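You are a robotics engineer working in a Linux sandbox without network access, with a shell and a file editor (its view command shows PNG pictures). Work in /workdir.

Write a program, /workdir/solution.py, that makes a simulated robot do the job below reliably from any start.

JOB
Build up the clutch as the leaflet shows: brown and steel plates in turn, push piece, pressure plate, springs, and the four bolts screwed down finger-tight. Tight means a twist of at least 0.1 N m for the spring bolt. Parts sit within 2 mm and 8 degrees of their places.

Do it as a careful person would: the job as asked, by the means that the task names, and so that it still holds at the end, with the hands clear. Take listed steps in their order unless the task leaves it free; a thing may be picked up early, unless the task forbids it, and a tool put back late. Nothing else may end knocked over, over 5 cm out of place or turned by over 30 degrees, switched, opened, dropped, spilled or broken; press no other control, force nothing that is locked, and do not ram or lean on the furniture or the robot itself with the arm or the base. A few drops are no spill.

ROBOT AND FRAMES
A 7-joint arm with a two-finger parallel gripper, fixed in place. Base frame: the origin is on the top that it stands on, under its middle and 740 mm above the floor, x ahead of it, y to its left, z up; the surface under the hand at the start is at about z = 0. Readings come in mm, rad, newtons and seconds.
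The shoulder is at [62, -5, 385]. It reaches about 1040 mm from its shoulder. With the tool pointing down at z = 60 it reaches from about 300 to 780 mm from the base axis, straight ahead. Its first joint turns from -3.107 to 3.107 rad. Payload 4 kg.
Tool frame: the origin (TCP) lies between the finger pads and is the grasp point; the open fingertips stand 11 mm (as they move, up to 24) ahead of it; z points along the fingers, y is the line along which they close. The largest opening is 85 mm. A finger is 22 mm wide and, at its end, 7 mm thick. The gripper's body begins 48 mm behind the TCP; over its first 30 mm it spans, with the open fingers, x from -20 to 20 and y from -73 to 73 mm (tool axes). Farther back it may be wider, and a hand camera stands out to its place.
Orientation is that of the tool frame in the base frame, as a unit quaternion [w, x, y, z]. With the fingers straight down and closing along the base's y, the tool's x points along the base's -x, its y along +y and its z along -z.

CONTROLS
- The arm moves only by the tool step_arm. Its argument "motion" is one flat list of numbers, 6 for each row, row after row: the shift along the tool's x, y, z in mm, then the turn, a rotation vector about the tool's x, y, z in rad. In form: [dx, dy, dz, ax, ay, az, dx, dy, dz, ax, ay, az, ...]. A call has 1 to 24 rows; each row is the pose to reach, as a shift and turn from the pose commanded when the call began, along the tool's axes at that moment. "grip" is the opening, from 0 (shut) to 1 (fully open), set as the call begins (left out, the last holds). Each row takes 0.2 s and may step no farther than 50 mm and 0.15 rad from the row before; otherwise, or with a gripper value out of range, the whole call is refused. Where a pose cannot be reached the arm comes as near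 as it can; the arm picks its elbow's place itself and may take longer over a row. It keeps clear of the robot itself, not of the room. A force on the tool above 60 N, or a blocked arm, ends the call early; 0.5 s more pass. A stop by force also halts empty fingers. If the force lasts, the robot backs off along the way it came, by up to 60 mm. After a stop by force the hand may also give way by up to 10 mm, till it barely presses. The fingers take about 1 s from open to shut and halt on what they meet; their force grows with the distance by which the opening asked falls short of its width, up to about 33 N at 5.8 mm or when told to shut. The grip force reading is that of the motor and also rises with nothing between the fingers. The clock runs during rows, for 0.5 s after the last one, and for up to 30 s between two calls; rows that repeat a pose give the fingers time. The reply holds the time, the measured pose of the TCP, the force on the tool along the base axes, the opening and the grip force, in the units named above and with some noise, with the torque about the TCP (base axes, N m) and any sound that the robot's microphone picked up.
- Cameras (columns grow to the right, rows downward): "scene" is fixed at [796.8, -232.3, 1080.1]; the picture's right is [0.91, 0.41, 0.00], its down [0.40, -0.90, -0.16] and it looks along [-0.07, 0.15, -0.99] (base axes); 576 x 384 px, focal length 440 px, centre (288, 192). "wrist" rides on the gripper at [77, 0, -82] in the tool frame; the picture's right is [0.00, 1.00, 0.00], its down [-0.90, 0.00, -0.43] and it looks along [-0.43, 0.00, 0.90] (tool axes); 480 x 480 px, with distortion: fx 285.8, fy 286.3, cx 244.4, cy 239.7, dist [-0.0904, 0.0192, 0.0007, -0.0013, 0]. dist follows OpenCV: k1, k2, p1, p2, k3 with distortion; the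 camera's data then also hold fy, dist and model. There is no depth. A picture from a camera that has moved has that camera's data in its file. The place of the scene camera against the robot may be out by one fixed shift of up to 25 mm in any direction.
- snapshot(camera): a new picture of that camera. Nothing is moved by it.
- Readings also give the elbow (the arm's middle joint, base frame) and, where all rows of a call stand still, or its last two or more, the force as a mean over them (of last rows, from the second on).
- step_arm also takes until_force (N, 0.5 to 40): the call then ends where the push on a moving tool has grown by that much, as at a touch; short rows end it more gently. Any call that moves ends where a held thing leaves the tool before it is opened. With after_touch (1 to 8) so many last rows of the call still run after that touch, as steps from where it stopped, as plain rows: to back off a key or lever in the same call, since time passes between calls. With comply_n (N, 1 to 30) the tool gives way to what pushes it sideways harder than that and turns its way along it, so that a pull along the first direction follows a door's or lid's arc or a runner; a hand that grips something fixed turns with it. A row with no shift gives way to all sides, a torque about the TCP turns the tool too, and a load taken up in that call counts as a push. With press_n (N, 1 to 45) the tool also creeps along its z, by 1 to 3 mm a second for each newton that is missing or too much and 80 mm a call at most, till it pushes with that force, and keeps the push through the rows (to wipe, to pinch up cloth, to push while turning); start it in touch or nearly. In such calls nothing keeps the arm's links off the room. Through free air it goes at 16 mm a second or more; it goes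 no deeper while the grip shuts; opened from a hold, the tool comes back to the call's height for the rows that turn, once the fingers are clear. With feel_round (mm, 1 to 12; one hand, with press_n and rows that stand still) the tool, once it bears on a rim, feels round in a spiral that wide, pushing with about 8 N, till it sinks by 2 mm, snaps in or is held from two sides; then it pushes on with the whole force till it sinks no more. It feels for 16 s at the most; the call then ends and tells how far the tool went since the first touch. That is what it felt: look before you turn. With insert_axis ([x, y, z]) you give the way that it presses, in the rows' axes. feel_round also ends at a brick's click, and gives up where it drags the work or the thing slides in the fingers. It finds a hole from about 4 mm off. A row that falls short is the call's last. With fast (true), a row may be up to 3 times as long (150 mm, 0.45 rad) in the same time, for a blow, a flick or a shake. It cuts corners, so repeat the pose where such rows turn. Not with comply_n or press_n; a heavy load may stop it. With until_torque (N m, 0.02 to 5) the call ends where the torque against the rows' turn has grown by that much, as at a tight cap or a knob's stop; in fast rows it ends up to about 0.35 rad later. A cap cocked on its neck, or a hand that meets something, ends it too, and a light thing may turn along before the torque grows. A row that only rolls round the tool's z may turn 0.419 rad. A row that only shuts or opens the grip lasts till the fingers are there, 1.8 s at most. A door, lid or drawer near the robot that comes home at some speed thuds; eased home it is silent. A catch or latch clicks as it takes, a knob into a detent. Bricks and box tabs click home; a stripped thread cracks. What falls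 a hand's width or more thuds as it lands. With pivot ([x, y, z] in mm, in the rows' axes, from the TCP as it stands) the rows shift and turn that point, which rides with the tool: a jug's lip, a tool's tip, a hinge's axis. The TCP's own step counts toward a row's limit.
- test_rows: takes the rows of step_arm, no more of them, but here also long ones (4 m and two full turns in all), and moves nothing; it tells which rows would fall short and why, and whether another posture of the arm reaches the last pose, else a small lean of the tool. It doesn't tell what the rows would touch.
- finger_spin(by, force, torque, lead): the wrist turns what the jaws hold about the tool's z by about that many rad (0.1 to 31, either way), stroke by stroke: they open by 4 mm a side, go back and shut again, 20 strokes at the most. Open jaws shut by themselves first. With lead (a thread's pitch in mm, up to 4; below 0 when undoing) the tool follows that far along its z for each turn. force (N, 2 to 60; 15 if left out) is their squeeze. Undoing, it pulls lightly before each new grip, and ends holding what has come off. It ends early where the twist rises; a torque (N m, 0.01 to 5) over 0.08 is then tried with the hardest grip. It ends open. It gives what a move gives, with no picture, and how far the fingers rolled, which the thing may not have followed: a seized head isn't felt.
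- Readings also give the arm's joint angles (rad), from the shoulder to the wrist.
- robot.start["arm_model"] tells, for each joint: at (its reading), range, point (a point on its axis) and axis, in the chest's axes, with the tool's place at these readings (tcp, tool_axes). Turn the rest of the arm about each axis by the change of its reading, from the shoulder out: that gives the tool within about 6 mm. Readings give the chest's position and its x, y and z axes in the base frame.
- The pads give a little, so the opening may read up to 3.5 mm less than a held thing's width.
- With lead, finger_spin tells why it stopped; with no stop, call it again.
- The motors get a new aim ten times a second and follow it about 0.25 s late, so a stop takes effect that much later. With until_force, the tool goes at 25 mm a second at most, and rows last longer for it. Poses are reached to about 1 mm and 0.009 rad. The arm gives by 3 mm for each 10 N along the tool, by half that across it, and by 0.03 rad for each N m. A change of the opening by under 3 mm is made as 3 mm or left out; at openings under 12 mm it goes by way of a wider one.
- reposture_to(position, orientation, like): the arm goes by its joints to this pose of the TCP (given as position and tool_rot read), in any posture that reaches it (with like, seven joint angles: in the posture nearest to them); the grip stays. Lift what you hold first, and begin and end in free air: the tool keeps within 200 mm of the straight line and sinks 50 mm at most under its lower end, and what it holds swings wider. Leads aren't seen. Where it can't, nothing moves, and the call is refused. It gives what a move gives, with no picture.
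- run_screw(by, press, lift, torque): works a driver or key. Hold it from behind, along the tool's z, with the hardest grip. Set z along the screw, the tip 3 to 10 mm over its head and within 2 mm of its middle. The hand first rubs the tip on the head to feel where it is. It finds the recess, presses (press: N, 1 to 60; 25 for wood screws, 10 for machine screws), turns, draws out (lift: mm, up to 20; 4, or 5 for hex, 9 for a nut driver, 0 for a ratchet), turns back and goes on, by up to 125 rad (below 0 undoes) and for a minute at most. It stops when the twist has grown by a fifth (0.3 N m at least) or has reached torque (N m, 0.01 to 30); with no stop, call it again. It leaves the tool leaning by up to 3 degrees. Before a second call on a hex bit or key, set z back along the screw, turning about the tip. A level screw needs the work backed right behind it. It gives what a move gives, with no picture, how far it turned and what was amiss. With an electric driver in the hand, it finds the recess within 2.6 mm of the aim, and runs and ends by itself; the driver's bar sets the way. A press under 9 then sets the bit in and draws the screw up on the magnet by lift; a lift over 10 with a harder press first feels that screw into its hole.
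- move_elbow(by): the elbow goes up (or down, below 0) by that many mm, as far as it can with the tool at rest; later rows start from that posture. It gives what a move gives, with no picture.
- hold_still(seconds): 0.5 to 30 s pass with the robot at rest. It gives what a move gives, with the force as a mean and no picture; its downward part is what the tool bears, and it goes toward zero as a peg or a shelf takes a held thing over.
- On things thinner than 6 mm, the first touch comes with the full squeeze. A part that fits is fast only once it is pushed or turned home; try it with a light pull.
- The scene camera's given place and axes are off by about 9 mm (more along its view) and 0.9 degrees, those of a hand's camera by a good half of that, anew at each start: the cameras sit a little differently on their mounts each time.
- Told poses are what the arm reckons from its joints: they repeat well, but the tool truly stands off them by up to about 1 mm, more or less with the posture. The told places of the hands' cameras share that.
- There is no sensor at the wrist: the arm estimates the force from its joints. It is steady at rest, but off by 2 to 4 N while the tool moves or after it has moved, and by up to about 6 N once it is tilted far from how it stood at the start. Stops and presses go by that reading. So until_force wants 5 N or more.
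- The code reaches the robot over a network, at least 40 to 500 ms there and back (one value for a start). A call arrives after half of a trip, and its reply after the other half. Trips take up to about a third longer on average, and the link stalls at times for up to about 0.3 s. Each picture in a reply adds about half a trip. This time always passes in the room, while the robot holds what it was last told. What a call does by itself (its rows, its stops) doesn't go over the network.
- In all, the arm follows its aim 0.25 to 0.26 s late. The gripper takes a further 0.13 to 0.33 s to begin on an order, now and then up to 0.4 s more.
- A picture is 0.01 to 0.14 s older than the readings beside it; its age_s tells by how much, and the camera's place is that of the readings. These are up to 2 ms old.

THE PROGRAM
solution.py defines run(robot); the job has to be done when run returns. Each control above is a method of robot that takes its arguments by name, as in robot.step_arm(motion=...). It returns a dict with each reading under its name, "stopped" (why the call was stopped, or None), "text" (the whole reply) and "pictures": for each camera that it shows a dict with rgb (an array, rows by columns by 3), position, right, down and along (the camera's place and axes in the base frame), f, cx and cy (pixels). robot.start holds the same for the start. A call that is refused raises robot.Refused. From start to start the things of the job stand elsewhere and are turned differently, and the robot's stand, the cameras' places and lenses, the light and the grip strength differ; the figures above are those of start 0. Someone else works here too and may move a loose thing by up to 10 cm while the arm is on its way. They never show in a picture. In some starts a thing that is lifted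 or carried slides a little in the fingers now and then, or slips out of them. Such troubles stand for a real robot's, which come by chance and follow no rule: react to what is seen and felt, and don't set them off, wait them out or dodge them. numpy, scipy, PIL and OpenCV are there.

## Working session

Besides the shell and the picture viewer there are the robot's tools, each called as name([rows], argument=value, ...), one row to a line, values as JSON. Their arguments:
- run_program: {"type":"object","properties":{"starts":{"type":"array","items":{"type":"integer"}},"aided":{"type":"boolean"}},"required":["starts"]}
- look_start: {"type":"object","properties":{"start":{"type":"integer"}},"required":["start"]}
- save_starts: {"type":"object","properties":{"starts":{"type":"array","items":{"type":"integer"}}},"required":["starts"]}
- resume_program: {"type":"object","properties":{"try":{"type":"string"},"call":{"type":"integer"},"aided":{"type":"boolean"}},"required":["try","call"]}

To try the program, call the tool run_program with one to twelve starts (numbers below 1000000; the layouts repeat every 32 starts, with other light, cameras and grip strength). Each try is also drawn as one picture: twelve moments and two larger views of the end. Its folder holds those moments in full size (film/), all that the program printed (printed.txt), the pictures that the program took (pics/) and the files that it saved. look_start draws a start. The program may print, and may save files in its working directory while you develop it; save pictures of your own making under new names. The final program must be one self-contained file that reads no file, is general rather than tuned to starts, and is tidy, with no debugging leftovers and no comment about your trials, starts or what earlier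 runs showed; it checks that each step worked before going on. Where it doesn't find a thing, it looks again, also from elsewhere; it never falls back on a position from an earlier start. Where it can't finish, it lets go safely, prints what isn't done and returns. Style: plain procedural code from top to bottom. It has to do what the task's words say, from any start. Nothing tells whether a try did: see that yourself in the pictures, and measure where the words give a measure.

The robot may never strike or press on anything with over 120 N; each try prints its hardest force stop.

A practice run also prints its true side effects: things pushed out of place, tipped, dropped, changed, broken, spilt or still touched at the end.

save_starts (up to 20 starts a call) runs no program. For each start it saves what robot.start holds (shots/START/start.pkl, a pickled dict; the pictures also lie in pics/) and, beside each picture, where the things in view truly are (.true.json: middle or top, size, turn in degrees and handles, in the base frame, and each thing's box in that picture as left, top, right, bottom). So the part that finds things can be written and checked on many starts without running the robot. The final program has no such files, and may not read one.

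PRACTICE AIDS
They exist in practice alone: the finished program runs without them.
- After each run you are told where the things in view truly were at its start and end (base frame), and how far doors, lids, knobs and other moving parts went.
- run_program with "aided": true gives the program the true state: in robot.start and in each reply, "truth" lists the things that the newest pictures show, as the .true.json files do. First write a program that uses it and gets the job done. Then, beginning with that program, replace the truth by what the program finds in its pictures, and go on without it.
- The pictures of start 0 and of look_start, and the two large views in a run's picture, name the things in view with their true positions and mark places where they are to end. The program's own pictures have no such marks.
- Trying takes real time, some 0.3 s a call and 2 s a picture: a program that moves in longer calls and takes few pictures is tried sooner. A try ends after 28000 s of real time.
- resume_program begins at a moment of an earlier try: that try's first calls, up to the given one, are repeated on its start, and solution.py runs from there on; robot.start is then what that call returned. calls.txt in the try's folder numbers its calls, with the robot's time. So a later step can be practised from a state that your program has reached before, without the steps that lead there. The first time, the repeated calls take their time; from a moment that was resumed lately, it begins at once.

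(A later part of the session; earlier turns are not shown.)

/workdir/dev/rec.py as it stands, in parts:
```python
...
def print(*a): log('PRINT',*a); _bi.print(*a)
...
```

```bash
cd /workdir; cat src/6_work.py; echo ------; cat dev/build.sh; cat dev/rec.py; ls dev runs
```

```text
# ---------------------------------------------------------------- taking and putting

def grip_seen(plate, grip):
    """Measures how a plate sits in the fingers: the tool's pose in the plate's frame, or None if unclear."""
    pictures, axes = [take_picture()], S.tool[:3, :3]
    expected = S.tool @ np.linalg.inv(grip)
    pose, quality = refit(pictures, plate.kind, expected, (1.5, 0.5, 0.3, 0.03, 0.05, 0.05), axes=axes)
    if quality < 0.62 or distance(pose, expected) > 2:
        tips, least = S.tool @ pose_of((0, 0, tip_reach(S.width) - 5)), max(quality + 0.08, 0.5)
        shifts = np.array([(x, 0, z) for x, z in product(np.arange(-8, 9, 2.0), np.arange(-2, 9, 2.0))]) @ axes.T
        trials = [(tips @ pose_of(turn=(droop, swing, 0)) @ np.linalg.inv(tips) @ expected, shifts)
                  for droop, swing in product((-0.06, 0, 0.06), np.arange(-40, 41, 5) * DEG)]
        for trial in likeliest(pictures, plate.kind, trials, 7):
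            trial = refit(pictures, plate.kind, trial, (2, 1, 2, 0.03, 0.08, 0.08), (5, 3), axes)[0]
            trial, trial_quality = refit(pictures, plate.kind, best_yaw(pictures, plate.kind, trial),
                                         (1, 1, 1, 0.02, 0.05, 0.05), axes=axes)
            if trial_quality > least:
                pose, quality, least = trial, trial_quality, trial_quality
    plate.pose, plate.quality = pose, quality
    return np.linalg.inv(pose) @ S.tool if quality > 0.38 else None


def grasp(tool, width, sink=0.0):
    """Lowers the open fingers to a pose and shuts them. Tells whether they hold a thing this wide."""
    opening = S.width
    for aside in (0, 1.2, -1.2):
        goal = tool @ pose_of((0, aside, 0))
        if move(backed_off(goal, 14), 15):
            break
        settle_at(backed_off(goal, 14))
        if feel_to(goal) < 1.2 + sink:
            settle_at(goal)
            set_grip(0)
            if abs(S.width - width) < 3:
                return True
            set_grip(opening)
            break
    move(backed_off(S.aim, 30), 10)
    return False


def close_on(part, pick):
    """Takes a last look at a part and shuts the fingers on it. Tells whether they hold it."""
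    if not travel(viewpoint(part.pose @ pick.grip), pick.opening):
        return False
    pose, part.quality = refit([take_picture()], part.kind, part.pose, (1.5, 1.5, 0.2, 0, 0, 0.02))
    tool = pose @ pick.grip
    if part.quality < 0.3 or not grasp(tool, pick.width, pick.sink):
        S.failed_grips.append(tool)
        part.misgrips += 1
        return False
    part.pose = moved_to(pose, pose[:3, 3] + tool[:3, 1] * local(tool, S.tool[:3, 3])[1])
    return True


def holding():
    return S.holding and S.width > 2.5


def let_go():
    set_grip(S.width + 5)
    move(backed_off(S.aim, 30), 8)


def set_down():
    """Lowers what the hand holds until it touches, and lets go."""
    feel_to(raised(S.aim, -200), 3)
    let_go()


def feel_in():
    """Feels round for the hole or post that the held part has just missed."""
    down = -S.aim[2, :3]
    reply = S.robot.step_arm(motion=[0.0] * 12, press_n=8, feel_round=3, insert_axis=down.tolist())
    S.aim = None
    note(reply)


def at_seat(pose, seat, within):
    return np.linalg.norm((pose - seat)[:2, 3]) < within and lean_of(pose) < 25 * DEG


def lower(tool, threading, searching):
    """Lowers a held part until the tool is at this pose. A bolt has to be felt to meet its thread."""
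    feel_to(raised(tool, -4.5 * threading), 1.5 if threading else 2.0)
    if searching and S.tool[2, 3] - tool[2, 3] > 3 and holding():
        feel_in()
    return holding() and abs(S.tool[2, 3] - tool[2, 3]) < 3


def put_back(plate, taken_at, relief):
    """Takes a plate that hangs askew in the fingers back to where it lay, high over everything."""
    S.failed_grips.append(taken_at)
    if np.linalg.norm((taken_at - S.aim)[:2, 3]) > 25:
        *way, above = route(S.aim, taken_at, hand_points(S.width), relief, 100)
        move(above, 30, via=way)
    feel_to(raised(taken_at, 1), 3)


def carry(part, plan, seat):
    """Lifts a gripped part and brings it to its seat or to a rest. Tells whether it got there."""
    reliefs, grip, origin = reliefs_without(part), np.linalg.inv(part.pose) @ S.tool, part.pose
    goals, misses, taken_at = plan.goals, 0, S.aim
    move(backed_off(S.aim, 22), 6)
    S.basket_in_doubt = True
    for _ in range(10):
        if not holding():
            break
        if part.kind in PLATES and (grip := grip_seen(part, grip)) is None:
            put_back(part, taken_at, reliefs[14])
            part.pose = origin
            return True
        put = (best_put(part.kind, grip, plan.width, S.aim, goals, reliefs)
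               or best_put(part.kind, grip, plan.width, S.aim, goals, reliefs, leeway=4))
        if put is None or misses > 2:
            rests = [goal for stage, _ in stages_to(seat, part.kind, reliefs) for goal in stage][1:]
            goals, misses = rests + [(origin, 20.0, 15.0)], 0
            continue
        tool = put.pose @ grip
        if np.linalg.norm((tool - S.aim)[:2, 3]) > 6 or np.linalg.norm(turn_of(tool.T @ S.aim)) > 0.1:
            move(put.route[-1], 30, via=put.route[:-1])
            continue
        settle_at(moved_to(tool, (*tool[:2, 3], S.aim[2, 3])))
        hover, fitting = S.aim, at_seat(put.goal, seat, 1)
        threading = fitting and part.kind == "bolt"
        if lower(tool, threading, fitting and misses and part.kind not in RINGS):
            part.pose = S.tool @ np.linalg.inv(grip) if threading else moved_to(put.pose, put.goal[:3, 3])
            return True
        misses += 1
        move(hover, 6)
    if holding():
        set_down()
    part.pose, part.measured = S.tool @ np.linalg.inv(grip), False
    return False


def slide_home(plate, seat):
    """Presses both open fingertips on a plate that hangs over its seat, and slides it until it drops."""
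    top = placed(plate.pose, SHAPES[plate.kind][0][2] * UP)
    turn = wrapped(heading_of(seat) - heading_of(plate.pose), PERIODS[plate.kind])
    heading = bearing_of(top)
    if lean_of(plate.pose) > 2 * DEG:
        heading += wrapped(np.arctan2(plate.pose[1, 2], plate.pose[0, 2]) + np.pi / 2 - heading, np.pi)
    tool = moved_to(hand_down(heading), top + tip_reach(85) * UP)
    if not travel(raised(tool, 14 + 50 * np.sin(lean_of(plate.pose))), 85):
        return
    feel_to(raised(tool, -3), 1.5)
    home = moved_to(spin(turn) @ S.aim, (*seat[:2, 3], S.aim[2, 3]))
    poses = [between(S.aim, home, share) for share in np.linspace(0, 1, 12)]
    poses += [home @ spin(0.04 * np.sin(k * np.pi / 4)) for k in range(9)]
    note(S.robot.step_arm(motion=rows_to(poses), press_n=6))
    S.aim = S.tool
    move(raised(S.aim, 40), 10)
    plate.pose = seat


def drag_clear(part):
    """Presses the shut fingertips on a part that cannot be gripped where it lies, and slides it clear."""
    tool, shift = drag_for(part) or (None, None)
    if tool is None or not travel(raised(tool, 30), 0):
        return
    feel_to(raised(tool, -7), 1.5)
    pressing = raised(S.tool, -2)
    move(moved_to(pressing, pressing[:3, 3] + shift), 3, via=[pressing], until_force=18)
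    move(raised(S.aim, 40), 10)
    part.pose, part.misgrips = moved_to(part.pose, part.pose[:3, 3] + 0.7 * shift), 0


def in_line(bolt):
    """Whether the held bolt's axis is the one about which the fingers spin."""
    x, y, _ = local(S.tool, bolt.pose[:3, 3])
    return np.hypot(x, y) < 1.2 and bolt.pose[:3, 2] @ S.tool[:3, 2] < -np.cos(3 * DEG)


def take_head(bolt, seat):
    """Grips the head of a bolt that stands in its post, from straight above. Tells whether it is held."""
    level, width = HOLDS["bolt"][:2]
    heading = bearing_of(seat[:3, 3])
    heading += wrapped(heading_of(bolt.pose) - heading, PERIODS["bolt"])
    for height in (np.clip(bolt.pose[2, 3] - seat[2, 3], 0, THREAD), 0):
        bolt.pose = moved_to(spin(heading), raised(seat, height)[:3, 3])
        tool = pad_on(placed(bolt.pose, level * UP), heading, 0, 0, 3.5, width)
        if travel(raised(tool, 40), width + 8) and grasp(tool, width):
            return True
    return False


def screw_down(bolt, seat):
    """Spins a bolt in its post until the twist rises to finger-tight. Tells whether a bolt was there."""
    if holding() and not in_line(bolt):
        let_go()
    if not holding() and not take_head(bolt, seat):
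        return False
    grip, stopped = np.linalg.inv(bolt.pose) @ S.tool, None
    while not stopped and bolt.pose[2, 3] > seat[2, 3] - 4:
        reply = S.robot.finger_spin(by=25, force=20, torque=TIGHT, lead=PITCH)
        S.aim, stopped = None, reply["stopped"]
        note(reply)
        sunk = bolt.pose[2, 3] - (S.tool @ np.linalg.inv(grip))[2, 3]
        bolt.pose = raised(bolt.pose, -sunk)
        if sunk < 0.5:
            break
    bolt.tight = "torque" in (stopped or "")
    move(raised(S.aim, 30), 8)
    return True


# ---------------------------------------------------------------- the job

def leaflet_steps():
    """The kinds of part in the order of the leaflet, each with its place in the basket's frame."""
    steps, level = [], STACK_FOOT
    for kind in (RINGS * 4)[:7]:
        half = SHAPES[kind][0][2] + 0.15
        steps.append((kind, (level + half) * UP))
        level += 2 * half
    steps += [("push piece", HUB_FLOOR * UP), ("pressure plate", level * UP)]
    return steps + [(kind, post + height * UP) for kind, height in (("spring", 86.2), ("bolt", 99.3)) for post in POSTS]


def sits(part, seat):
    x, y, z = local(seat, part.pose[:3, 3])
    upright = lean_of(part.pose) < (3 if part.kind in PLATES else 12) * DEG
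    return np.hypot(x, y) < 3 and abs(z) < 3.5 and upright and (part.tight or part.kind != "bolt")


def turn_in_line(part):
    """The order in which like parts are taken: what lies on other things, then row by row."""
    x, y, z = local(S.board, part.pose[:3, 3])
    on_top = part.kind in RINGS and z > RAIL_TOP + 4
    return not in_basket(part), part.tries, not part.measured, not on_top, round(y / 100), abs(x)


def find(kind, seat, afresh):
    """A loose part of this kind, measured from close by. Looks again, from other sides, if it has to."""
    for turn in (None, 0.0, 1.3, -1.3)[afresh:]:
        if turn is not None:
            survey(turn)
        loose = sorted((part for part in S.parts if part.kind == kind), key=turn_in_line)
        if sum(part.measured for part in loose + S.fitted if part.kind == kind) < COUNTS[kind]:
            fallen = new_part(kind, moved_to(seat, (*S.basket[:2, 3], seat[2, 3])))
            if examine(fallen, seat, 45, turn or 0.0):
                S.parts.append(fallen)
                return fallen
        for part in loose + S.spares[kind]:
            expected = part.measured
            if examine(part, seat, turn=turn or 0.0):
                S.parts = [other for other in S.parts if other is not part] + [part]
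                S.spares[kind] = [other for other in S.spares[kind] if other is not part]
                return part
            if expected and turn is None:
                break
    raise RuntimeError(f"no loose {kind} was found")


def advance(part, seat):
    """Takes a part one step nearer to being fitted. Tells whether it is known where it then is."""
    if part.kind == "bolt" and at_seat(part.pose, seat, 4):
        return screw_down(part, seat)
    if part.kind in PLATES and at_seat(part.pose, seat, 9) and part.tries % 4:
        slide_home(part, seat)
    elif part.misgrips > 2 or (plan := plan_for(part, seat)) is None:
        drag_clear(part)
        return examine(part, seat, 20)
    elif close_on(part, plan):
        arrived = carry(part, plan, seat)
        if part.kind == "bolt" and at_seat(part.pose, seat, 4):
            return screw_down(part, seat)
        if not arrived:
            return False
        let_go()
    return examine(part, seat)


def put_on(kind, place):
    """Brings a part of this kind to its place in the basket, and sees that it sits there."""
    part = find(kind, S.basket @ place, False)
    for _ in range(14):
        if S.basket_in_doubt and not in_basket(part):
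            follow_basket(look_at(posts_pose()[:3, 3], 165, ((15, 0),)))
        seat = S.basket @ place
        if sits(part, seat):
            S.parts = [other for other in S.parts if other is not part]
            S.fitted.append(part)
            return part
        part.tries += 1
        if not advance(part, seat):
            part = find(kind, seat, True)
        elif part.tries % 4 == 0 and not in_basket(part):
            part = find(kind, seat, False)
    raise RuntimeError(f"a {kind} could not be brought to its seat")


def run(robot):
    begin(robot)
    try:
        locate_basket()
        calibrate()
        survey()
        for kind, place in leaflet_steps():
            put_on(kind, pose_of(place))
        print("The clutch is built up and its four bolts are finger-tight.")
    except (RuntimeError, robot.Refused) as trouble:
        if holding():
            set_down()
        missing = [f"{count - done} x {kind}" for kind, count in COUNTS.items()
                   if (done := sum(part.kind == kind for part in S.fitted)) < count]
        print(f"Not finished: {trouble}. Still to be fitted: {', '.join(missing)}.")
    move(raised(S.aim, 80))
------
#!/bin/bash
# usage: build.sh [extra.py]   (dev build with the recorder)
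cd /workdir; cat src/[0-9]_*.py $1 dev/rec.py > solution.py; python3 -m py_compile solution.py


# ======================= dev recorder
import pickle as _pk, time as _time, os as _os, builtins as _bi, traceback as _tb, sys as _sys
np.set_printoptions(precision=2,suppress=True,linewidth=200)
_LOG=open('log.txt','a'); _CALLS=open('rec.txt','a'); _N=[0,0,0.0]
START=int(_os.getcwd().split('start')[-1]) if 'start' in _os.getcwd() else -1
def log(*a): _bi.print(f'[{_N[0]} {_N[2]:.0f}s p{_N[1]}]',*a,file=_LOG,flush=True)
_SKIP=('time_s','position','tool_rot','force','ft_torque','width','finger_force','joint angles','elbow','chest position','chest axes',"joints allow a turn about the tool's z of",'mean force')
class _Rec:
    def __init__(s,r):
        s.r=r; s.Refused=r.Refused; s.start=dict(r.start)
        if 'arm_model' not in s.start: s.start['arm_model']=_pk.load(open('/workdir/shots/0/start.pkl','rb'))['arm_model']
    def __getattr__(s,name):
        def call(**k):
            fs=[]; f=_sys._getframe(1)
            while f and f.f_code.co_name!='run': fs.append(f.f_code.co_name); f=f.f_back
            who='<'.join(fs[:4])
            try: r=getattr(s.r,name)(**k)
            except s.Refused as e: log('REFUSED',name,who,str(e)[:200]); raise
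            _N[0]+=1
            if name=='snapshot':
                p=dict(r['pictures'][k['camera']]); p['png']=cv2.imencode('.png',p.pop('rgb'))[1]
                _pk.dump(dict(shot=p,tool=S.tool,width=S.width if k['camera']=='wrist' else None,mount=S.mount,board=getattr(S,'board',None),basket=getattr(S,'basket',None),wood=getattr(S,'wood',None),truth=r.get('truth'),who=who,call=_N[0]),open(f'p{_N[1]:03d}.pkl','wb'))
                S.truth=r.get('truth'); _bi.print(_N[0],'pic',_N[1],who,file=_CALLS,flush=True); _N[1]+=1
            elif 'position' in r:
                _N[2]=r['time_s']; ex=[l[:110] for l in r['text'].split('\n') if l.split(':')[0] not in _SKIP]
                o={a:b for a,b in k.items() if a not in('motion','position','orientation','like')}
                _bi.print(_N[0],r['time_s'],name,who,o,np.array(r['position']),'w',r['width'],'F',r['force'],'q',np.array(r['joint angles']),ex,file=_CALLS,flush=True)
                if r['stopped'] and 'until_force' not in k and name!='finger_spin': log('STOP',name,who,r['stopped'][:90],np.array(r['position']))
            return r
        return call
_NAME={'friction plate':'friction plate','steel plate':'steel clutch plate','pressure plate':'pressure plate','push piece':'brass push piece','spring':'clutch spring','bolt':'spring bolt'}
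_MID={'pressure plate':12.25,'push piece':2.5,'bolt':-2.05}
def _d(part):
    c=placed(part.pose,_MID.get(part.kind,0)*UP); b=np.linalg.inv(S.board)@part.pose
    s=f"{part.kind[:6]} {b[:3,3].round(1)} L{lean_of(part.pose)/DEG:.0f} y{wrapped(heading_of(b),PERIODS.get(part.kind,1e-9))/DEG:.0f} q{getattr(part,'quality',0):.2f}"
    T=[t for t in getattr(S,'truth',None) or [] if t['name']==_NAME[part.kind]]
    if T:
        t=min(T,key=lambda t:np.linalg.norm(t['centre']-c)); s+=f" |err {(c-t['centre']).round(1)} L{t['tilt']} y{wrapped(heading_of(part.pose)-t['yaw']*DEG,PERIODS.get(part.kind,1e-9))/DEG:.0f}"
    return s
def _wrap(name,after):
    f=globals()[name]
    def g(*a,**k):
        r=f(*a,**k); after(r,*a,**k); return r
    globals()[name]=g
def _plan(pl,part,seat):
    if pl is None: return log(' plan NONE')
    a=part.pose@pl.grip; b=pl.put.pose@pl.grip
    log(f' plan {"direct" if at_seat(pl.put.goal,seat,1) else "rest"} {pl.cost:.1f}+{pl.put.cost:.1f} w{pl.width}/{pl.opening} tilt {180-lean_of(a)/DEG:.0f}->{180-lean_of(b)/DEG:.0f} to',local(S.board,pl.put.pose[:3,3]).round(1),f'L{lean_of(pl.put.pose)/DEG:.0f}')
def _grip(g,part,old):
    if g is None: return log('  held UNCLEAR',_d(part))
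    d=np.linalg.inv(old)@g; log('  held',_d(part),'moved',(np.linalg.inv(g)[:3,3]-np.linalg.inv(old)[:3,3]).round(1),(turn_of(d)/DEG).round(1))
_wrap('examine',lambda r,part,*a,**k: log(' exam',r,_d(part)))
_wrap('plan_for',_plan); _wrap('grip_seen',_grip)
_wrap('close_on',lambda r,part,*a: log('  close',r,'w',S.width,_d(part)))
_wrap('carry',lambda r,part,*a: r or log('  CARRY FAILED',_d(part)))
_wrap('feel_to',lambda r,*a,**k: r>1.5 and _sys._getframe(2).f_code.co_name!='lower' and log('  short',round(r,1)))
_wrap('screw_down',lambda r,b,s: log('  SCREWED',r,b.tight,local(S.board,b.pose[:3,3])))
_wrap('lower',lambda r,tool,*a: (a[0] or not r) and log('  lower',r,round(S.tool[2,3]-tool[2,3],1)))
_wrap('slide_home',lambda r,*a: log('  SLIDE_HOME'))
_wrap('feel_in',lambda r: log('  FEEL_IN',S.tool[:3,3]))
_wrap('put_on',lambda r,*a: log('DONE',len(S.fitted),r.kind))
_wrap('calibrate',lambda r: log('cal',S.board[:3,3],round(heading_of(S.board)/DEG,2)))
_wrap('survey',lambda r,*a: log('SURVEY',' '.join(f"{p.kind[:2]}({local(S.board,p.pose[:3,3])[0]:.0f},{local(S.board,p.pose[:3,3])[1]:.0f},{p.pose[2,3]:.0f}"+(f' L{lean_of(p.pose)/DEG:.0f}' if lean_of(p.pose)>.06 else '')+(f' q{p.quality:.2f}' if p.quality<.6 else '')+')' for p in S.parts)))
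def print(*a): log('PRINT',*a); _bi.print(*a)
_run=run
def run(robot):
    t=_time.process_time()
    try: _run(_Rec(robot))
    except Exception: log(_tb.format_exc())
    log('cpu',round(_time.process_time()-t),'MB',__import__('resource').getrusage(0).ru_maxrss//1024)
# ---- dev: forced drops, to practise recovery (starts 1000..1999 only)
import random as _rnd
_R=_rnd.Random(START); _move=move; _DROPS={}
_CH={'friction plate':.12,'steel plate':.15,'pressure plate':.7,'push piece':.9,'spring':.45,'bolt':.3}
def move(goal,step=40.0,via=(),**o):
    f=_sys._getframe(1)
    if 1000<=START<2000 and f.f_code.co_name=='carry' and len(via)>4 and _DROPS.get(len(S.fitted),0)<1:
        _DROPS[len(S.fitted)]=1; part=f.f_locals['part']
        if START%3==0 and len(S.fitted)<2:
            x,y=work_grid(); G=placed(S.board,np.dstack([x,y,0*x])); H=f.f_locals['reliefs'][0][cells_of(G)]; grip=f.f_locals['grip']
            flat=((abs(H-S.board[2,3])<1)&(y>-235)&(abs(x)<470)).astype(np.uint8); flat[0]=flat[-1]=0; flat[:,0]=flat[:,-1]=0
            G=placed(S.board,np.array([(a,152,1.5) for a in range(-330,331,30)],float))
            G=[g for g in G if f.f_locals['reliefs'][0][cells_of(level_grid(g,63,3))].max()<g[2] and 400<np.hypot(*g[:2])<800]
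            put=G and best_put(part.kind,grip,S.width,S.aim,[(moved_to(S.board,g),np.linalg.norm(g-part.pose[:3,3])/100,12) for g in G],f.f_locals['reliefs'])
            if put:
                _move(put.route[-1],30,via=put.route[:-1]); feel_to(put.pose@grip); let_go(); log('  FORCED FLOOR',local(S.board,put.pose[:3,3])); return 'dropped'
        elif _R.random()<_CH[part.kind]:
            P=[*via,goal]; k=min(len(P)-1,int(len(P)*_R.random()**1.3*1.1)); _move(P[k],step,via=P[:k]); set_grip(S.width+6)
            log('  FORCED DROP',part.kind,local(S.board,(S.tool@np.linalg.inv(f.f_locals['grip']))[:3,3]).round()); return 'dropped'
    if 2000<=START<3000 and f.f_code.co_name=='carry' and len(via)>2 and _DROPS.get(len(S.fitted),0)<1:
        _DROPS[len(S.fitted)]=1; part=f.f_locals['part']
        if _R.random()<{'push piece':1,'spring':.55,'bolt':.15}.get(part.kind,0):
            P=[*via,goal]; k=int(len(P)*_R.random()**2*.6); at=P[k] if part.kind=='push piece' else raised(S.aim,8)
            _move(at,step,via=P[:k] if part.kind=='push piece' else ())
            if part.kind=='spring': _move(S.aim@pose_of((0,0,15))@pose_of(turn=(0,.55,0))@pose_of((0,0,-15)))
            set_grip(S.width+6)
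            log('  FORCED DROP',part.kind,local(S.board,(S.tool@np.linalg.inv(f.f_locals['grip']))[:3,3]).round()); return 'dropped'
    return _move(goal,step,via,**o)
_fb=follow_basket
def follow_basket(p):
    b=S.basket; _fb(p)
    if S.basket is not b: log('  BASKET',local(S.board,S.basket[:3,3])[:2],round(wrapped(heading_of(S.basket)-heading_of(S.board))/DEG,1))
    elif S.basket_in_doubt: log('  BASKET UNSEEN')
_wrap('drag_for',lambda r,p: log('  DRAG',r and ((r[1]@S.board[:3,:3]).round(),round(180-lean_of(r[0])/DEG))))
_wrap('put_back',lambda r,*a: log('  PUT_BACK'))
dev:
base0.py
base1.py
base2.py
build.sh
cases.py
ed.py
errs.py
exp_bolts.py
exp_rings.py
g.py
lg.sh
m0.npy
m1.py
m2.py
mont.py
off.py
rec.py
sn.py
stat.py
t_cal.py
t_cal2.py
t_chain.py
t_far.py
t_fit.py
t_follow.py
t_hand.py
t_hand2.py
t_hand3.py
t_lie.py
t_plan.py
t_survey.py
tru.py
x_bolts.py
x_collect.py
x_grips.py
x_steel.py

runs:
003_start0
004_start0
005_start0
006_start0
007_start0
007_start3
007_start4
007_start6
008_start0
008_start10
008_start13
008_start14
008_start6
008_start7
009_start3
010_start3
011_start3
012_start3
013_start3
014_start16
014_start2
014_start5
015_start15
015_start22
015_start25
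015_start27
015_start28
015_start30
015_start5
015_start7
015_start8
015_start9
016_start1
016_start3
017_start3
017_start4
018_start1
018_start3
019_start3
019_start4
020_start15
020_start16
020_start2
020_start22
020_start25
020_start28
020_start5
020_start7
021_start0
021_start1
021_start13
021_start14
021_start16
021_start2
021_start24
021_start27
021_start31
021_start5
021_start6
021_start9
022_start0
022_start1
022_start1027
022_start1028
022_start1032
022_start1034
022_start1035
022_start16
022_start2
022_start27
023_start1029
023_start1032
023_start1034
023_start1038
023_start1040
023_start1041
023_start1044
023_start1049
023_start1055
024_start2016
024_start2017
024_start2019
024_start2021
024_start2028
024_start2040
```

```bash
cd /workdir; ls runs/003_start0 runs/003_start0/pics runs/004_start0/pics | head -80; ls v | head -40; ls start0/pics
```

```text
runs/003_start0:
calls.txt
film
film.png
pics
printed.txt
snap000.pkl
snap001.pkl
snap002.pkl
snap003.pkl
snap004.pkl
snap005.pkl
snap006.pkl
snap007.pkl
snap008.pkl
snap009.pkl
snap010.pkl
snap011.pkl
snap012.pkl
snap013.pkl
snap014.pkl
solution.py

runs/003_start0/pics:
000_scene.json
000_scene.png
000_wrist.json
000_wrist.png
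002_wrist.json
002_wrist.png
003_scene.json
003_scene.png
007_wrist.json
007_wrist.png
012_wrist.json
012_wrist.png
017_wrist.json
017_wrist.png
023_wrist.json
023_wrist.png
028_wrist.json
028_wrist.png
032_wrist.json
032_wrist.png
035_wrist.json
035_wrist.png
037_wrist.json
037_wrist.png
039_wrist.json
039_wrist.png
045_wrist.json
045_wrist.png
050_wrist.json
050_wrist.png
055_wrist.json
055_wrist.png
060_wrist.json
060_wrist.png

runs/004_start0/pics:
000_scene.json
000_scene.png
000_wrist.json
000_wrist.png
005_wrist.json
005_wrist.png
010_wrist.json
010_wrist.png
015_wrist.json
015_wrist.png
020_wrist.json
020_wrist.png
025_wrist.json
025_wrist.png
030_wrist.json
030_wrist.png
035_wrist.json
035_wrist.png
040_wrist.json
040_wrist.png
a.png
b.png
c.png
m0.png
m1.png
m2.png
000_scene.json
000_scene.png
000_wrist.json
000_wrist.png
```

View /workdir/start0/pics/000_scene.png

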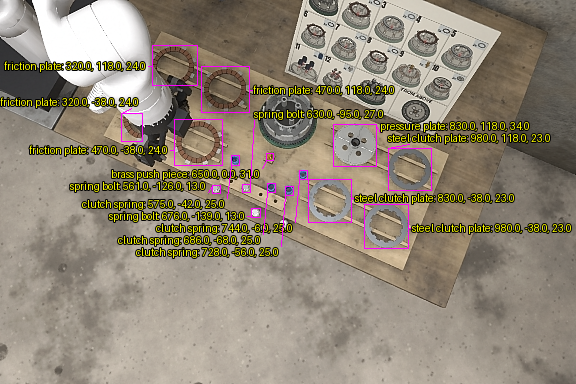

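```bash
cd /workdir; python3 - <<'E'
import cv2,glob,numpy as np
fs=sorted(glob.glob('runs/003_start0/pics/*_wrist.png'))
ims=[cv2.putText(cv2.resize(cv2.imread(f),(240,240)),f.split('/')[-1][:3],(5,20),0,.6,(0,0,255),2) for f in fs]
while len(ims)%5: ims.append(ims[0]*0)
cv2.imwrite('v/a.png',np.vstack([np.hstack(ims[i:i+5]) for i in range(0,len(ims),5)]))
E
```

```text
(no output)
```

View /workdir/v/a.png

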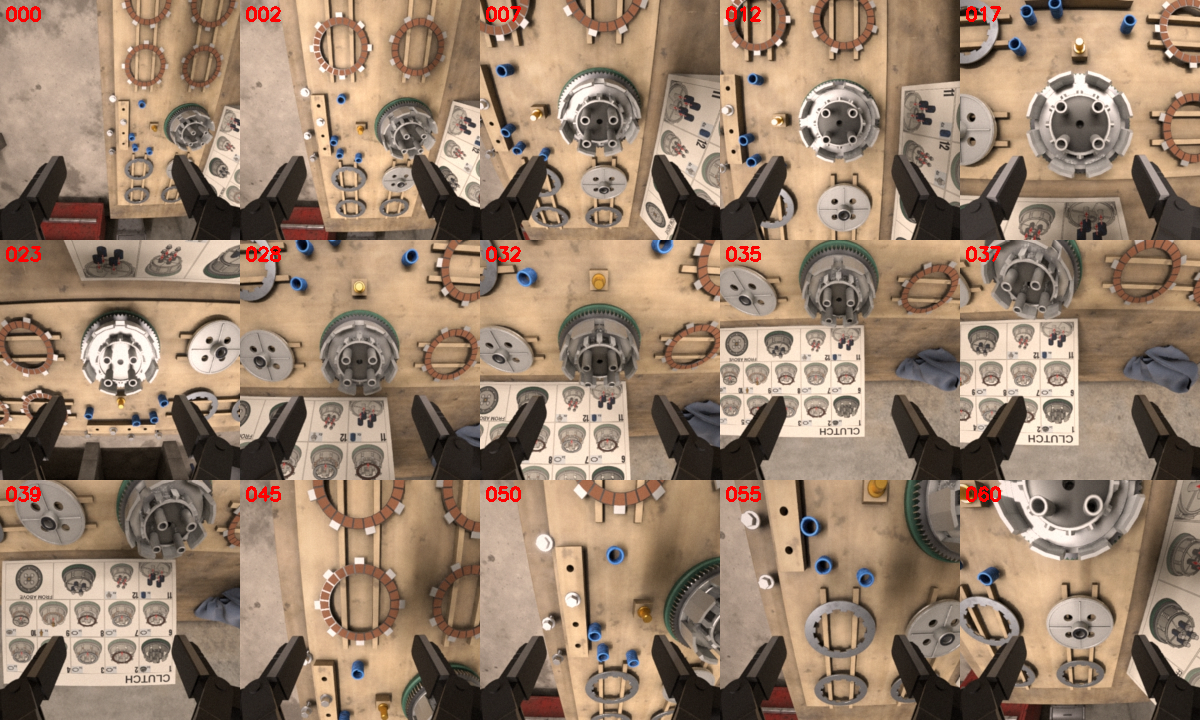

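```bash
cd /workdir; python3 - <<'E'
import cv2,glob,numpy as np
a=cv2.imread('runs/003_start0/pics/039_wrist.png')[150:430,0:370][::-1,::-1]
b=cv2.imread('runs/003_start0/pics/032_wrist.png')[270:480,0:300][::-1,::-1]
a=cv2.resize(a,None,fx=3.2,fy=3.2,interpolation=cv2.INTER_CUBIC); b=cv2.resize(b,(a.shape[1],int(a.shape[1]*210/300)),interpolation=cv2.INTER_CUBIC)
cv2.imwrite('v/a.png',np.vstack([a,b[:500]]))
E
```

```text
(no output)
```

View /workdir/v/a.png

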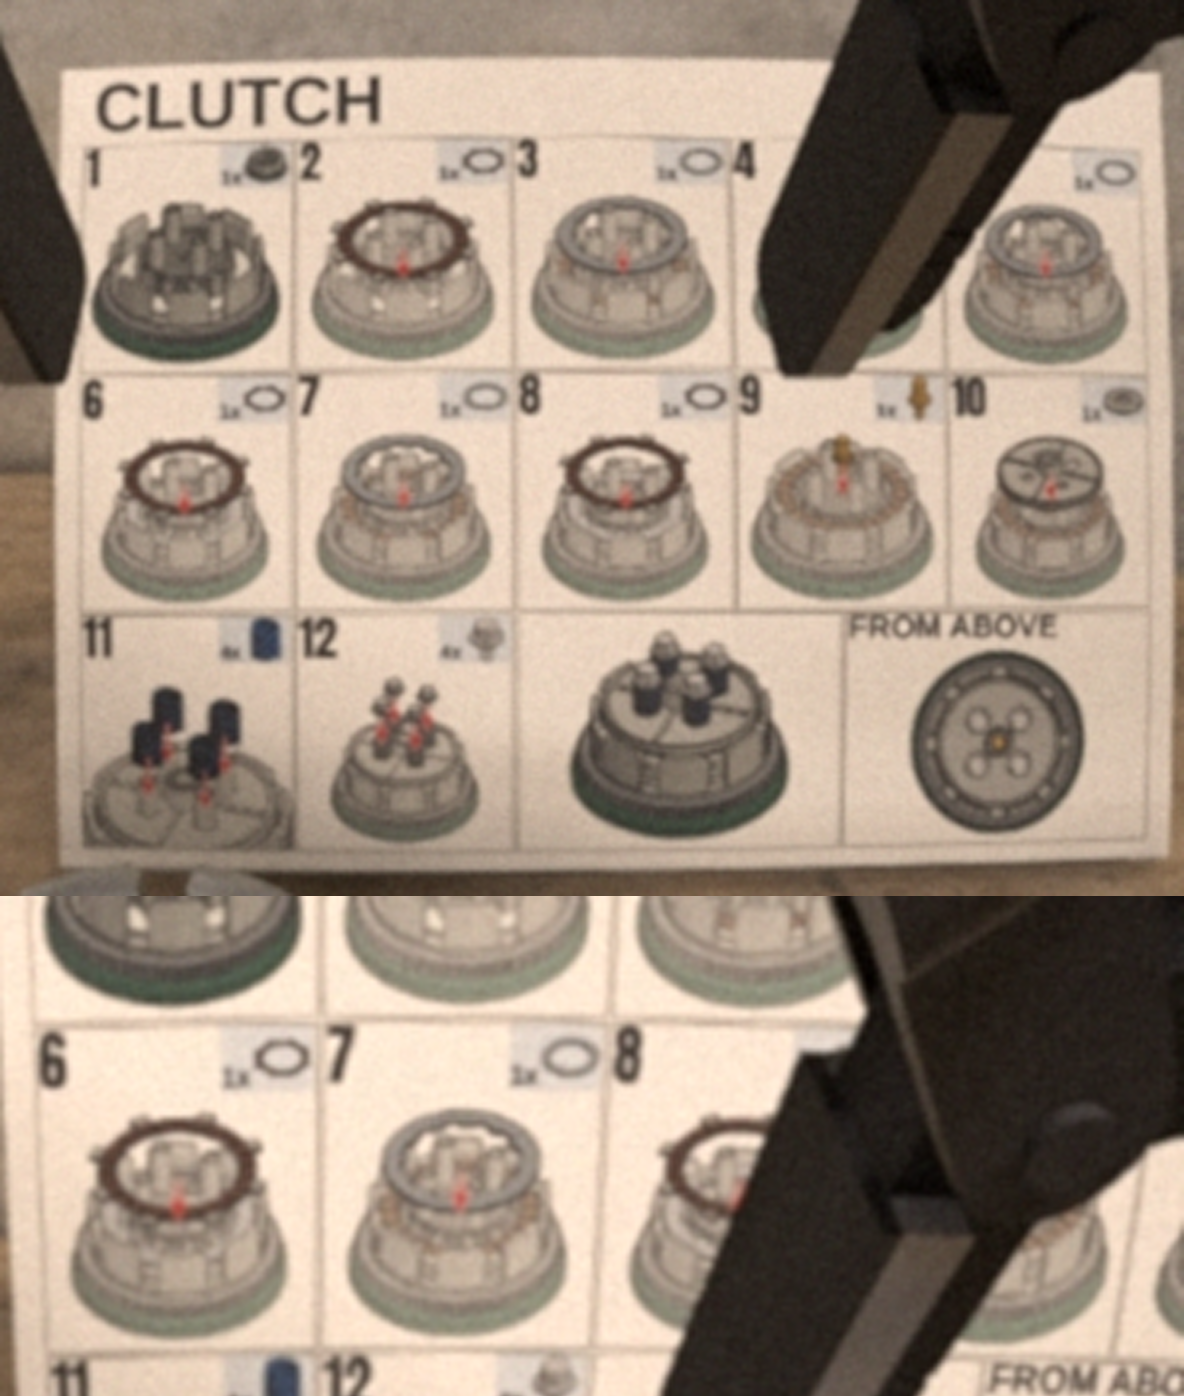

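```bash
cd /workdir; cp -r src bak/src_e; cat src/[0-9]_*.py > /tmp/clean.py; python3 - <<'E'
import ast,collections,re
src=open('/tmp/clean.py').read(); t=ast.parse(src)
loads=collections.Counter(n.id for n in ast.walk(t) if isinstance(n,ast.Name) and isinstance(n.ctx,ast.Load))
for n in t.body:
    names=[]
    if isinstance(n,ast.FunctionDef): names=[n.name]
    elif isinstance(n,ast.Assign): names=[m.id for m in ast.walk(n) if isinstance(m,ast.Name) and isinstance(m.ctx,ast.Store)]
    elif isinstance(n,(ast.Import,ast.ImportFrom)): names=[(a.asname or a.name) for a in n.names]
    for x in names:
        if not loads[x]: print('unused global',x)
for f in ast.walk(t):
    if isinstance(f,ast.FunctionDef):
        L={n.id for n in ast.walk(f) if isinstance(n,ast.Name) and isinstance(n.ctx,ast.Load)}
        St={n.id for n in ast.walk(f) if isinstance(n,ast.Name) and isinstance(n.ctx,ast.Store)}|{a.arg for a in f.args.args}
        u=St-L-{'_'}
        if u: print('unused local',f.name,u)
        G={n.name for n in t.body if isinstance(n,ast.FunctionDef)}
        if St&G: print('shadows',f.name,St&G)
at=collections.Counter((n.attr,type(n.ctx).__name__) for n in ast.walk(t) if isinstance(n,ast.Attribute))
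print('stored never loaded',[a for (a,c) in at if c=='Store' and not at[(a,'Load')]])
kw={k.arg for n in ast.walk(t) if isinstance(n,ast.Call) and getattr(n.func,'id','')=='SimpleNamespace' for k in n.keywords}
print('ns never loaded',[k for k in kw if k and not at[(k,'Load')]])
print('no docstring',[n.name for n in t.body if isinstance(n,ast.FunctionDef) and not ast.get_docstring(n)])
E
awk 'length>116{print FILENAME":"FNR": "length": "$0}' src/*.py
```

```text
unused global run
unused local put_back {'plate'}
stored never loaded []
ns never loaded ['put']
no docstring ['turn_of', 'placed', 'local', 'moved_to', 'raised', 'spin', 'upturned', 'between', 'distance', 'heading_of', 'wrapped', 'outward', 'measure_arm', 'widened', 'arm_clearance', 'steps_between', 'set_grip', 'reposture', 'take_picture', 'sample', 'in_view', 'fit_posts', 'line', 'arc', 'measure_wood', 'work_grid', 'new_part', 'set_board', 'posts_pose', 'in_basket', 'begin', 'backed_off', 'holding', 'let_go', 'at_seat', 'sits', 'run']
src/1_base.py:49: 120: HOLDS = {"pressure plate": (18.5, 25.5, 6), "push piece": (16, 11.8, 3.5), "spring": (7, 19.5, 4.5), "bolt": (7, 13, 4)}
src/1_base.py:253: 118:     discs = ([(S.basket[:3, 3], *disc) for disc in basket] + [(post, 6, POST_TOP) for post in placed(S.basket, POSTS)]
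src/2_vision.py:78: 118:     kernel = np.clip((outer - radius) / cell + 0.5, 0, 1) - np.clip((inner - radius) / cell + 0.5, 0, 1) * (inner > 0)
src/2_vision.py:164: 120:             change = change - np.linalg.solve(slopes.T * trust @ slopes + np.eye(6), slopes.T @ (trust * miss) + change)
src/2_vision.py:209: 119:     score = (foot - band_mean(green, seen, 82, 95, 2.5)[0] + 0.5 * np.clip(inside - outside, -1, 0.4)) * (share > 0.95)
src/2_vision.py:229: 118:     fits = [fit(pictures, partial(post_outline, blur), guess, spread, reaches) for blur in (0, 0.0015, 0.003, 0.0045)]
src/3_parts.py:5: 121:     return np.c_[start + np.outer((np.arange(count) + 0.5) / count, way), np.tile(way / np.linalg.norm(way), (count, 1))]
src/3_parts.py:24: 122:             arc(53.7, 11, 34, 6), arc(41.3, 0, 37.5, 6) * (1, 1, 1, -1, -1, -1), line((61.5, -4.5, 0), (61.5, 4.5, 0), 3),
src/3_parts.py:64: 118:         edges += [circle(6.8, 7.5, 32, post) for post in POSTS] + [circle(radius, 24.5, 28) for radius in (7.1, 11.2)]
src/3_parts.py:90: 124:     points = placed(S.board, [(side * x, y, BOARD_TOP) for side in (-1, 1) for x in range(120, 400, 10) for y in (-72, 76)])
src/3_parts.py:124: 118:     return max(turns, key=lambda turn: shift_scores(pictures, partial(outline_of, kind), turn, np.zeros((1, 3)), 1.2))
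src/3_parts.py:133: 117:         scores = 0.5 * colour[likely] + shift_scores(pictures, partial(outline_of, kind), pose, shifts[likely], blur)
src/3_parts.py:154: 120:             trials += [(resting(kind, lean * DEG, heading * DEG), np.vstack(layers)) for heading in range(0, 360, step)]
src/4_look.py:104: 117:             posts, agreeing = fit_posts(pictures, moved_to(found, (*found[:2, 3], posts[2, 3])), spread, (4, 2, 1.5))
src/5_plan.py:15: 117:     for tilt, below, side in product(np.array([0.01, 10, 20, 30, 42, 50]) * DEG, (10, 8, 6.5, 5, 3.7, 2.5), (1, -1)):
src/5_plan.py:35: 124:     turns = [spin(np.arctan2(down[1], down[0]) + angle * DEG) for angle in range(0, 360, 15 if abs(down[2]) > 0.9 else 180)]
src/5_plan.py:46: 130:     return [(cost, [turn @ grip for turn in turns], width, 0) for cost, grip, width in grips if not fouls(part.kind, grip, width)]
src/5_plan.py:74: 119:     return sum(distance(tool, other) < 25 and np.linalg.norm((tool - other)[:3, :3]) < 0.5 for other in S.failed_grips)
src/5_plan.py:207: 119:     return lean_of(rest) > 0.1 and distance(rest, part.pose) < 12 and rest[:3, 2] @ part.pose[:3, 2] > np.cos(15 * DEG)
src/5_plan.py:241: 120:     for top, heading, tilt, aside in product(tops[::len(tops) // 12 + 1], range(0, 360, 30), (0, 0.3, 0.6), (0, -4, 4)):
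src/5_plan.py:245: 117:             off_crest = distance(pose_of(top), part.pose) / 10 + 0.5 * (tops[:, 2].max() - top[2]) + 0.3 * abs(aside)
src/6_work.py:218: 120:     return steps + [(kind, post + height * UP) for kind, height in (("spring", 86.2), ("bolt", 99.3)) for post in POSTS]
```

```bash
cd /workdir; cat dev/ed.py; cat dev/stat.py; cat dev/lg.sh; head -5 runs/024_start2016/calls.txt; cat runs/024_start2016/printed.txt; tail -30 runs/024_start2016/calls.txt | cut -c1-250
```

```text
def edit(f,*pairs):
    f='/workdir/'+f; s=open(f).read()
    for a,b in pairs:
        assert a in s,(f,a); s=s.replace(a,b)
    open(f,'w').write(s)
def swap(f,start,end,new):
    f='/workdir/'+f; s=open(f).read(); i=s.index(start); j=s.index(end,i+1) if end else len(s)
    open(f,'w').write(s[:i]+new+s[j:])
import re,sys,glob
for d in sorted(sum((glob.glob(f'/workdir/runs/{r}_start*') for r in sys.argv[1:]),[])):
    o=[];cur=None
    for l in open(d+'/log.txt'):
        m=re.search(r'plan (\w+) .* w([\d.]+)/\S+ tilt (\d+)->(\d+)',l)
        if m: cur=f"{ {'21':'F','17.5':'B','15.5':'T','25.5':'P','11.7':'u','11.8':'u','17.7':'R','7.8':'K','25':'e','19.5':'s','13':'b','20.6':'r','6':'k','18':'R','7':'K'}[m[2]]}{m[3]}"+('*' if m[1]=='rest' else '')
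        if 'close True' in l: o.append(' '+cur)
        if 'close False' in l: o.append(' '+cur+'(nogrip)')
        m=re.search(r'held .* q([\d.]+) \|err \[(.*?)\] L(\d+)',l)
        if m and (int(m[3])>2 or float(m[1])<.5): o.append(f':L{m[3]}'+('?' if float(m[1])<.5 else ''))
        if 'FORCED' in l: o.append('!F')
        if ' DRAG' in l: o.append('!drag'+'?'*('None' in l))
        if 'PUT_BACK' in l: o.append('!back')
        if 'BASKET' in l: o.append(' bk?' if 'UNSEEN' in l else ' BK')
        if 'CARRY FAILED' in l: o.append('!DROP')
        if 'lower False' in l: o.append('!miss')
        if 'SLIDE_HOME' in l: o.append('!slide')
        if 'FEEL_IN' in l: o.append('!feel')
        if 'exam False' in l: o.append(' ?ex')
        if 'SURVEY' in l and o: o.append(' SV')
        if 'plan NONE' in l: o.append(' NONE')
        if 'SCREWED' in l and 'True True' not in l: o.append('!loose')
        if 'Traceback' in l: o.append(' CRASH')
        if 'Not finished' in l: o.append(' ***FAIL')
    print(d.split('/')[-1]+':',re.sub(r'( \S+|![a-z]+|:L\d+\??)(\1)+',lambda m:m[1]+'x%d'%(len(m[0])//len(m[1])),''.join(o))[:700])
#!/bin/bash
# usage: lg.sh RUN [from] [count]
sed -e 's/; the commanded.*//' -e 's/  */ /g' -e 's/\[ /[/g' -e 's/ \]/]/g' -e 's/ exam True/ ex/' -e 's/ close True/ cl/' /workdir/runs/$1/log.txt | tail -n +${2:-1} | head -${3:-400} | cut -c1-${4:-330}
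1 0.1 s snapshot
2 8.8 s reposture_to
3 9.0 s snapshot
4 11.3 s reposture_to
5 11.5 s snapshot
The clutch is built up and its four bolts are finger-tight.
949 2172.5 s step_arm
950 2173.4 s step_arm
951 2175.4 s step_arm
952 2176.2 s step_arm
953 2177.9 s step_arm
954 2179.5 s step_arm
955 2183.0 s step_arm
956 2183.9 s step_arm
957 2184.7 s step_arm
958 2185.6 s step_arm
959 2186.4 s step_arm
960 2190.6 s step_arm
961 2192.3 s step_arm
962 2254.6 s finger_spin
963 2325.1 s finger_spin
964 2364.8 s finger_spin
965 2366.3 s step_arm
966 2374.4 s reposture_to
967 2375.5 s step_arm
968 2376.6 s step_arm
969 2377.4 s step_arm
970 2379.7 s step_arm
971 2380.5 s step_arm
972 2381.3 s step_arm
973 2382.2 s step_arm
974 2383.8 s step_arm
975 2385.4 s step_arm
976 2397.7 s finger_spin
977 2399.3 s step_arm
978 2401.3 s step_arm
```

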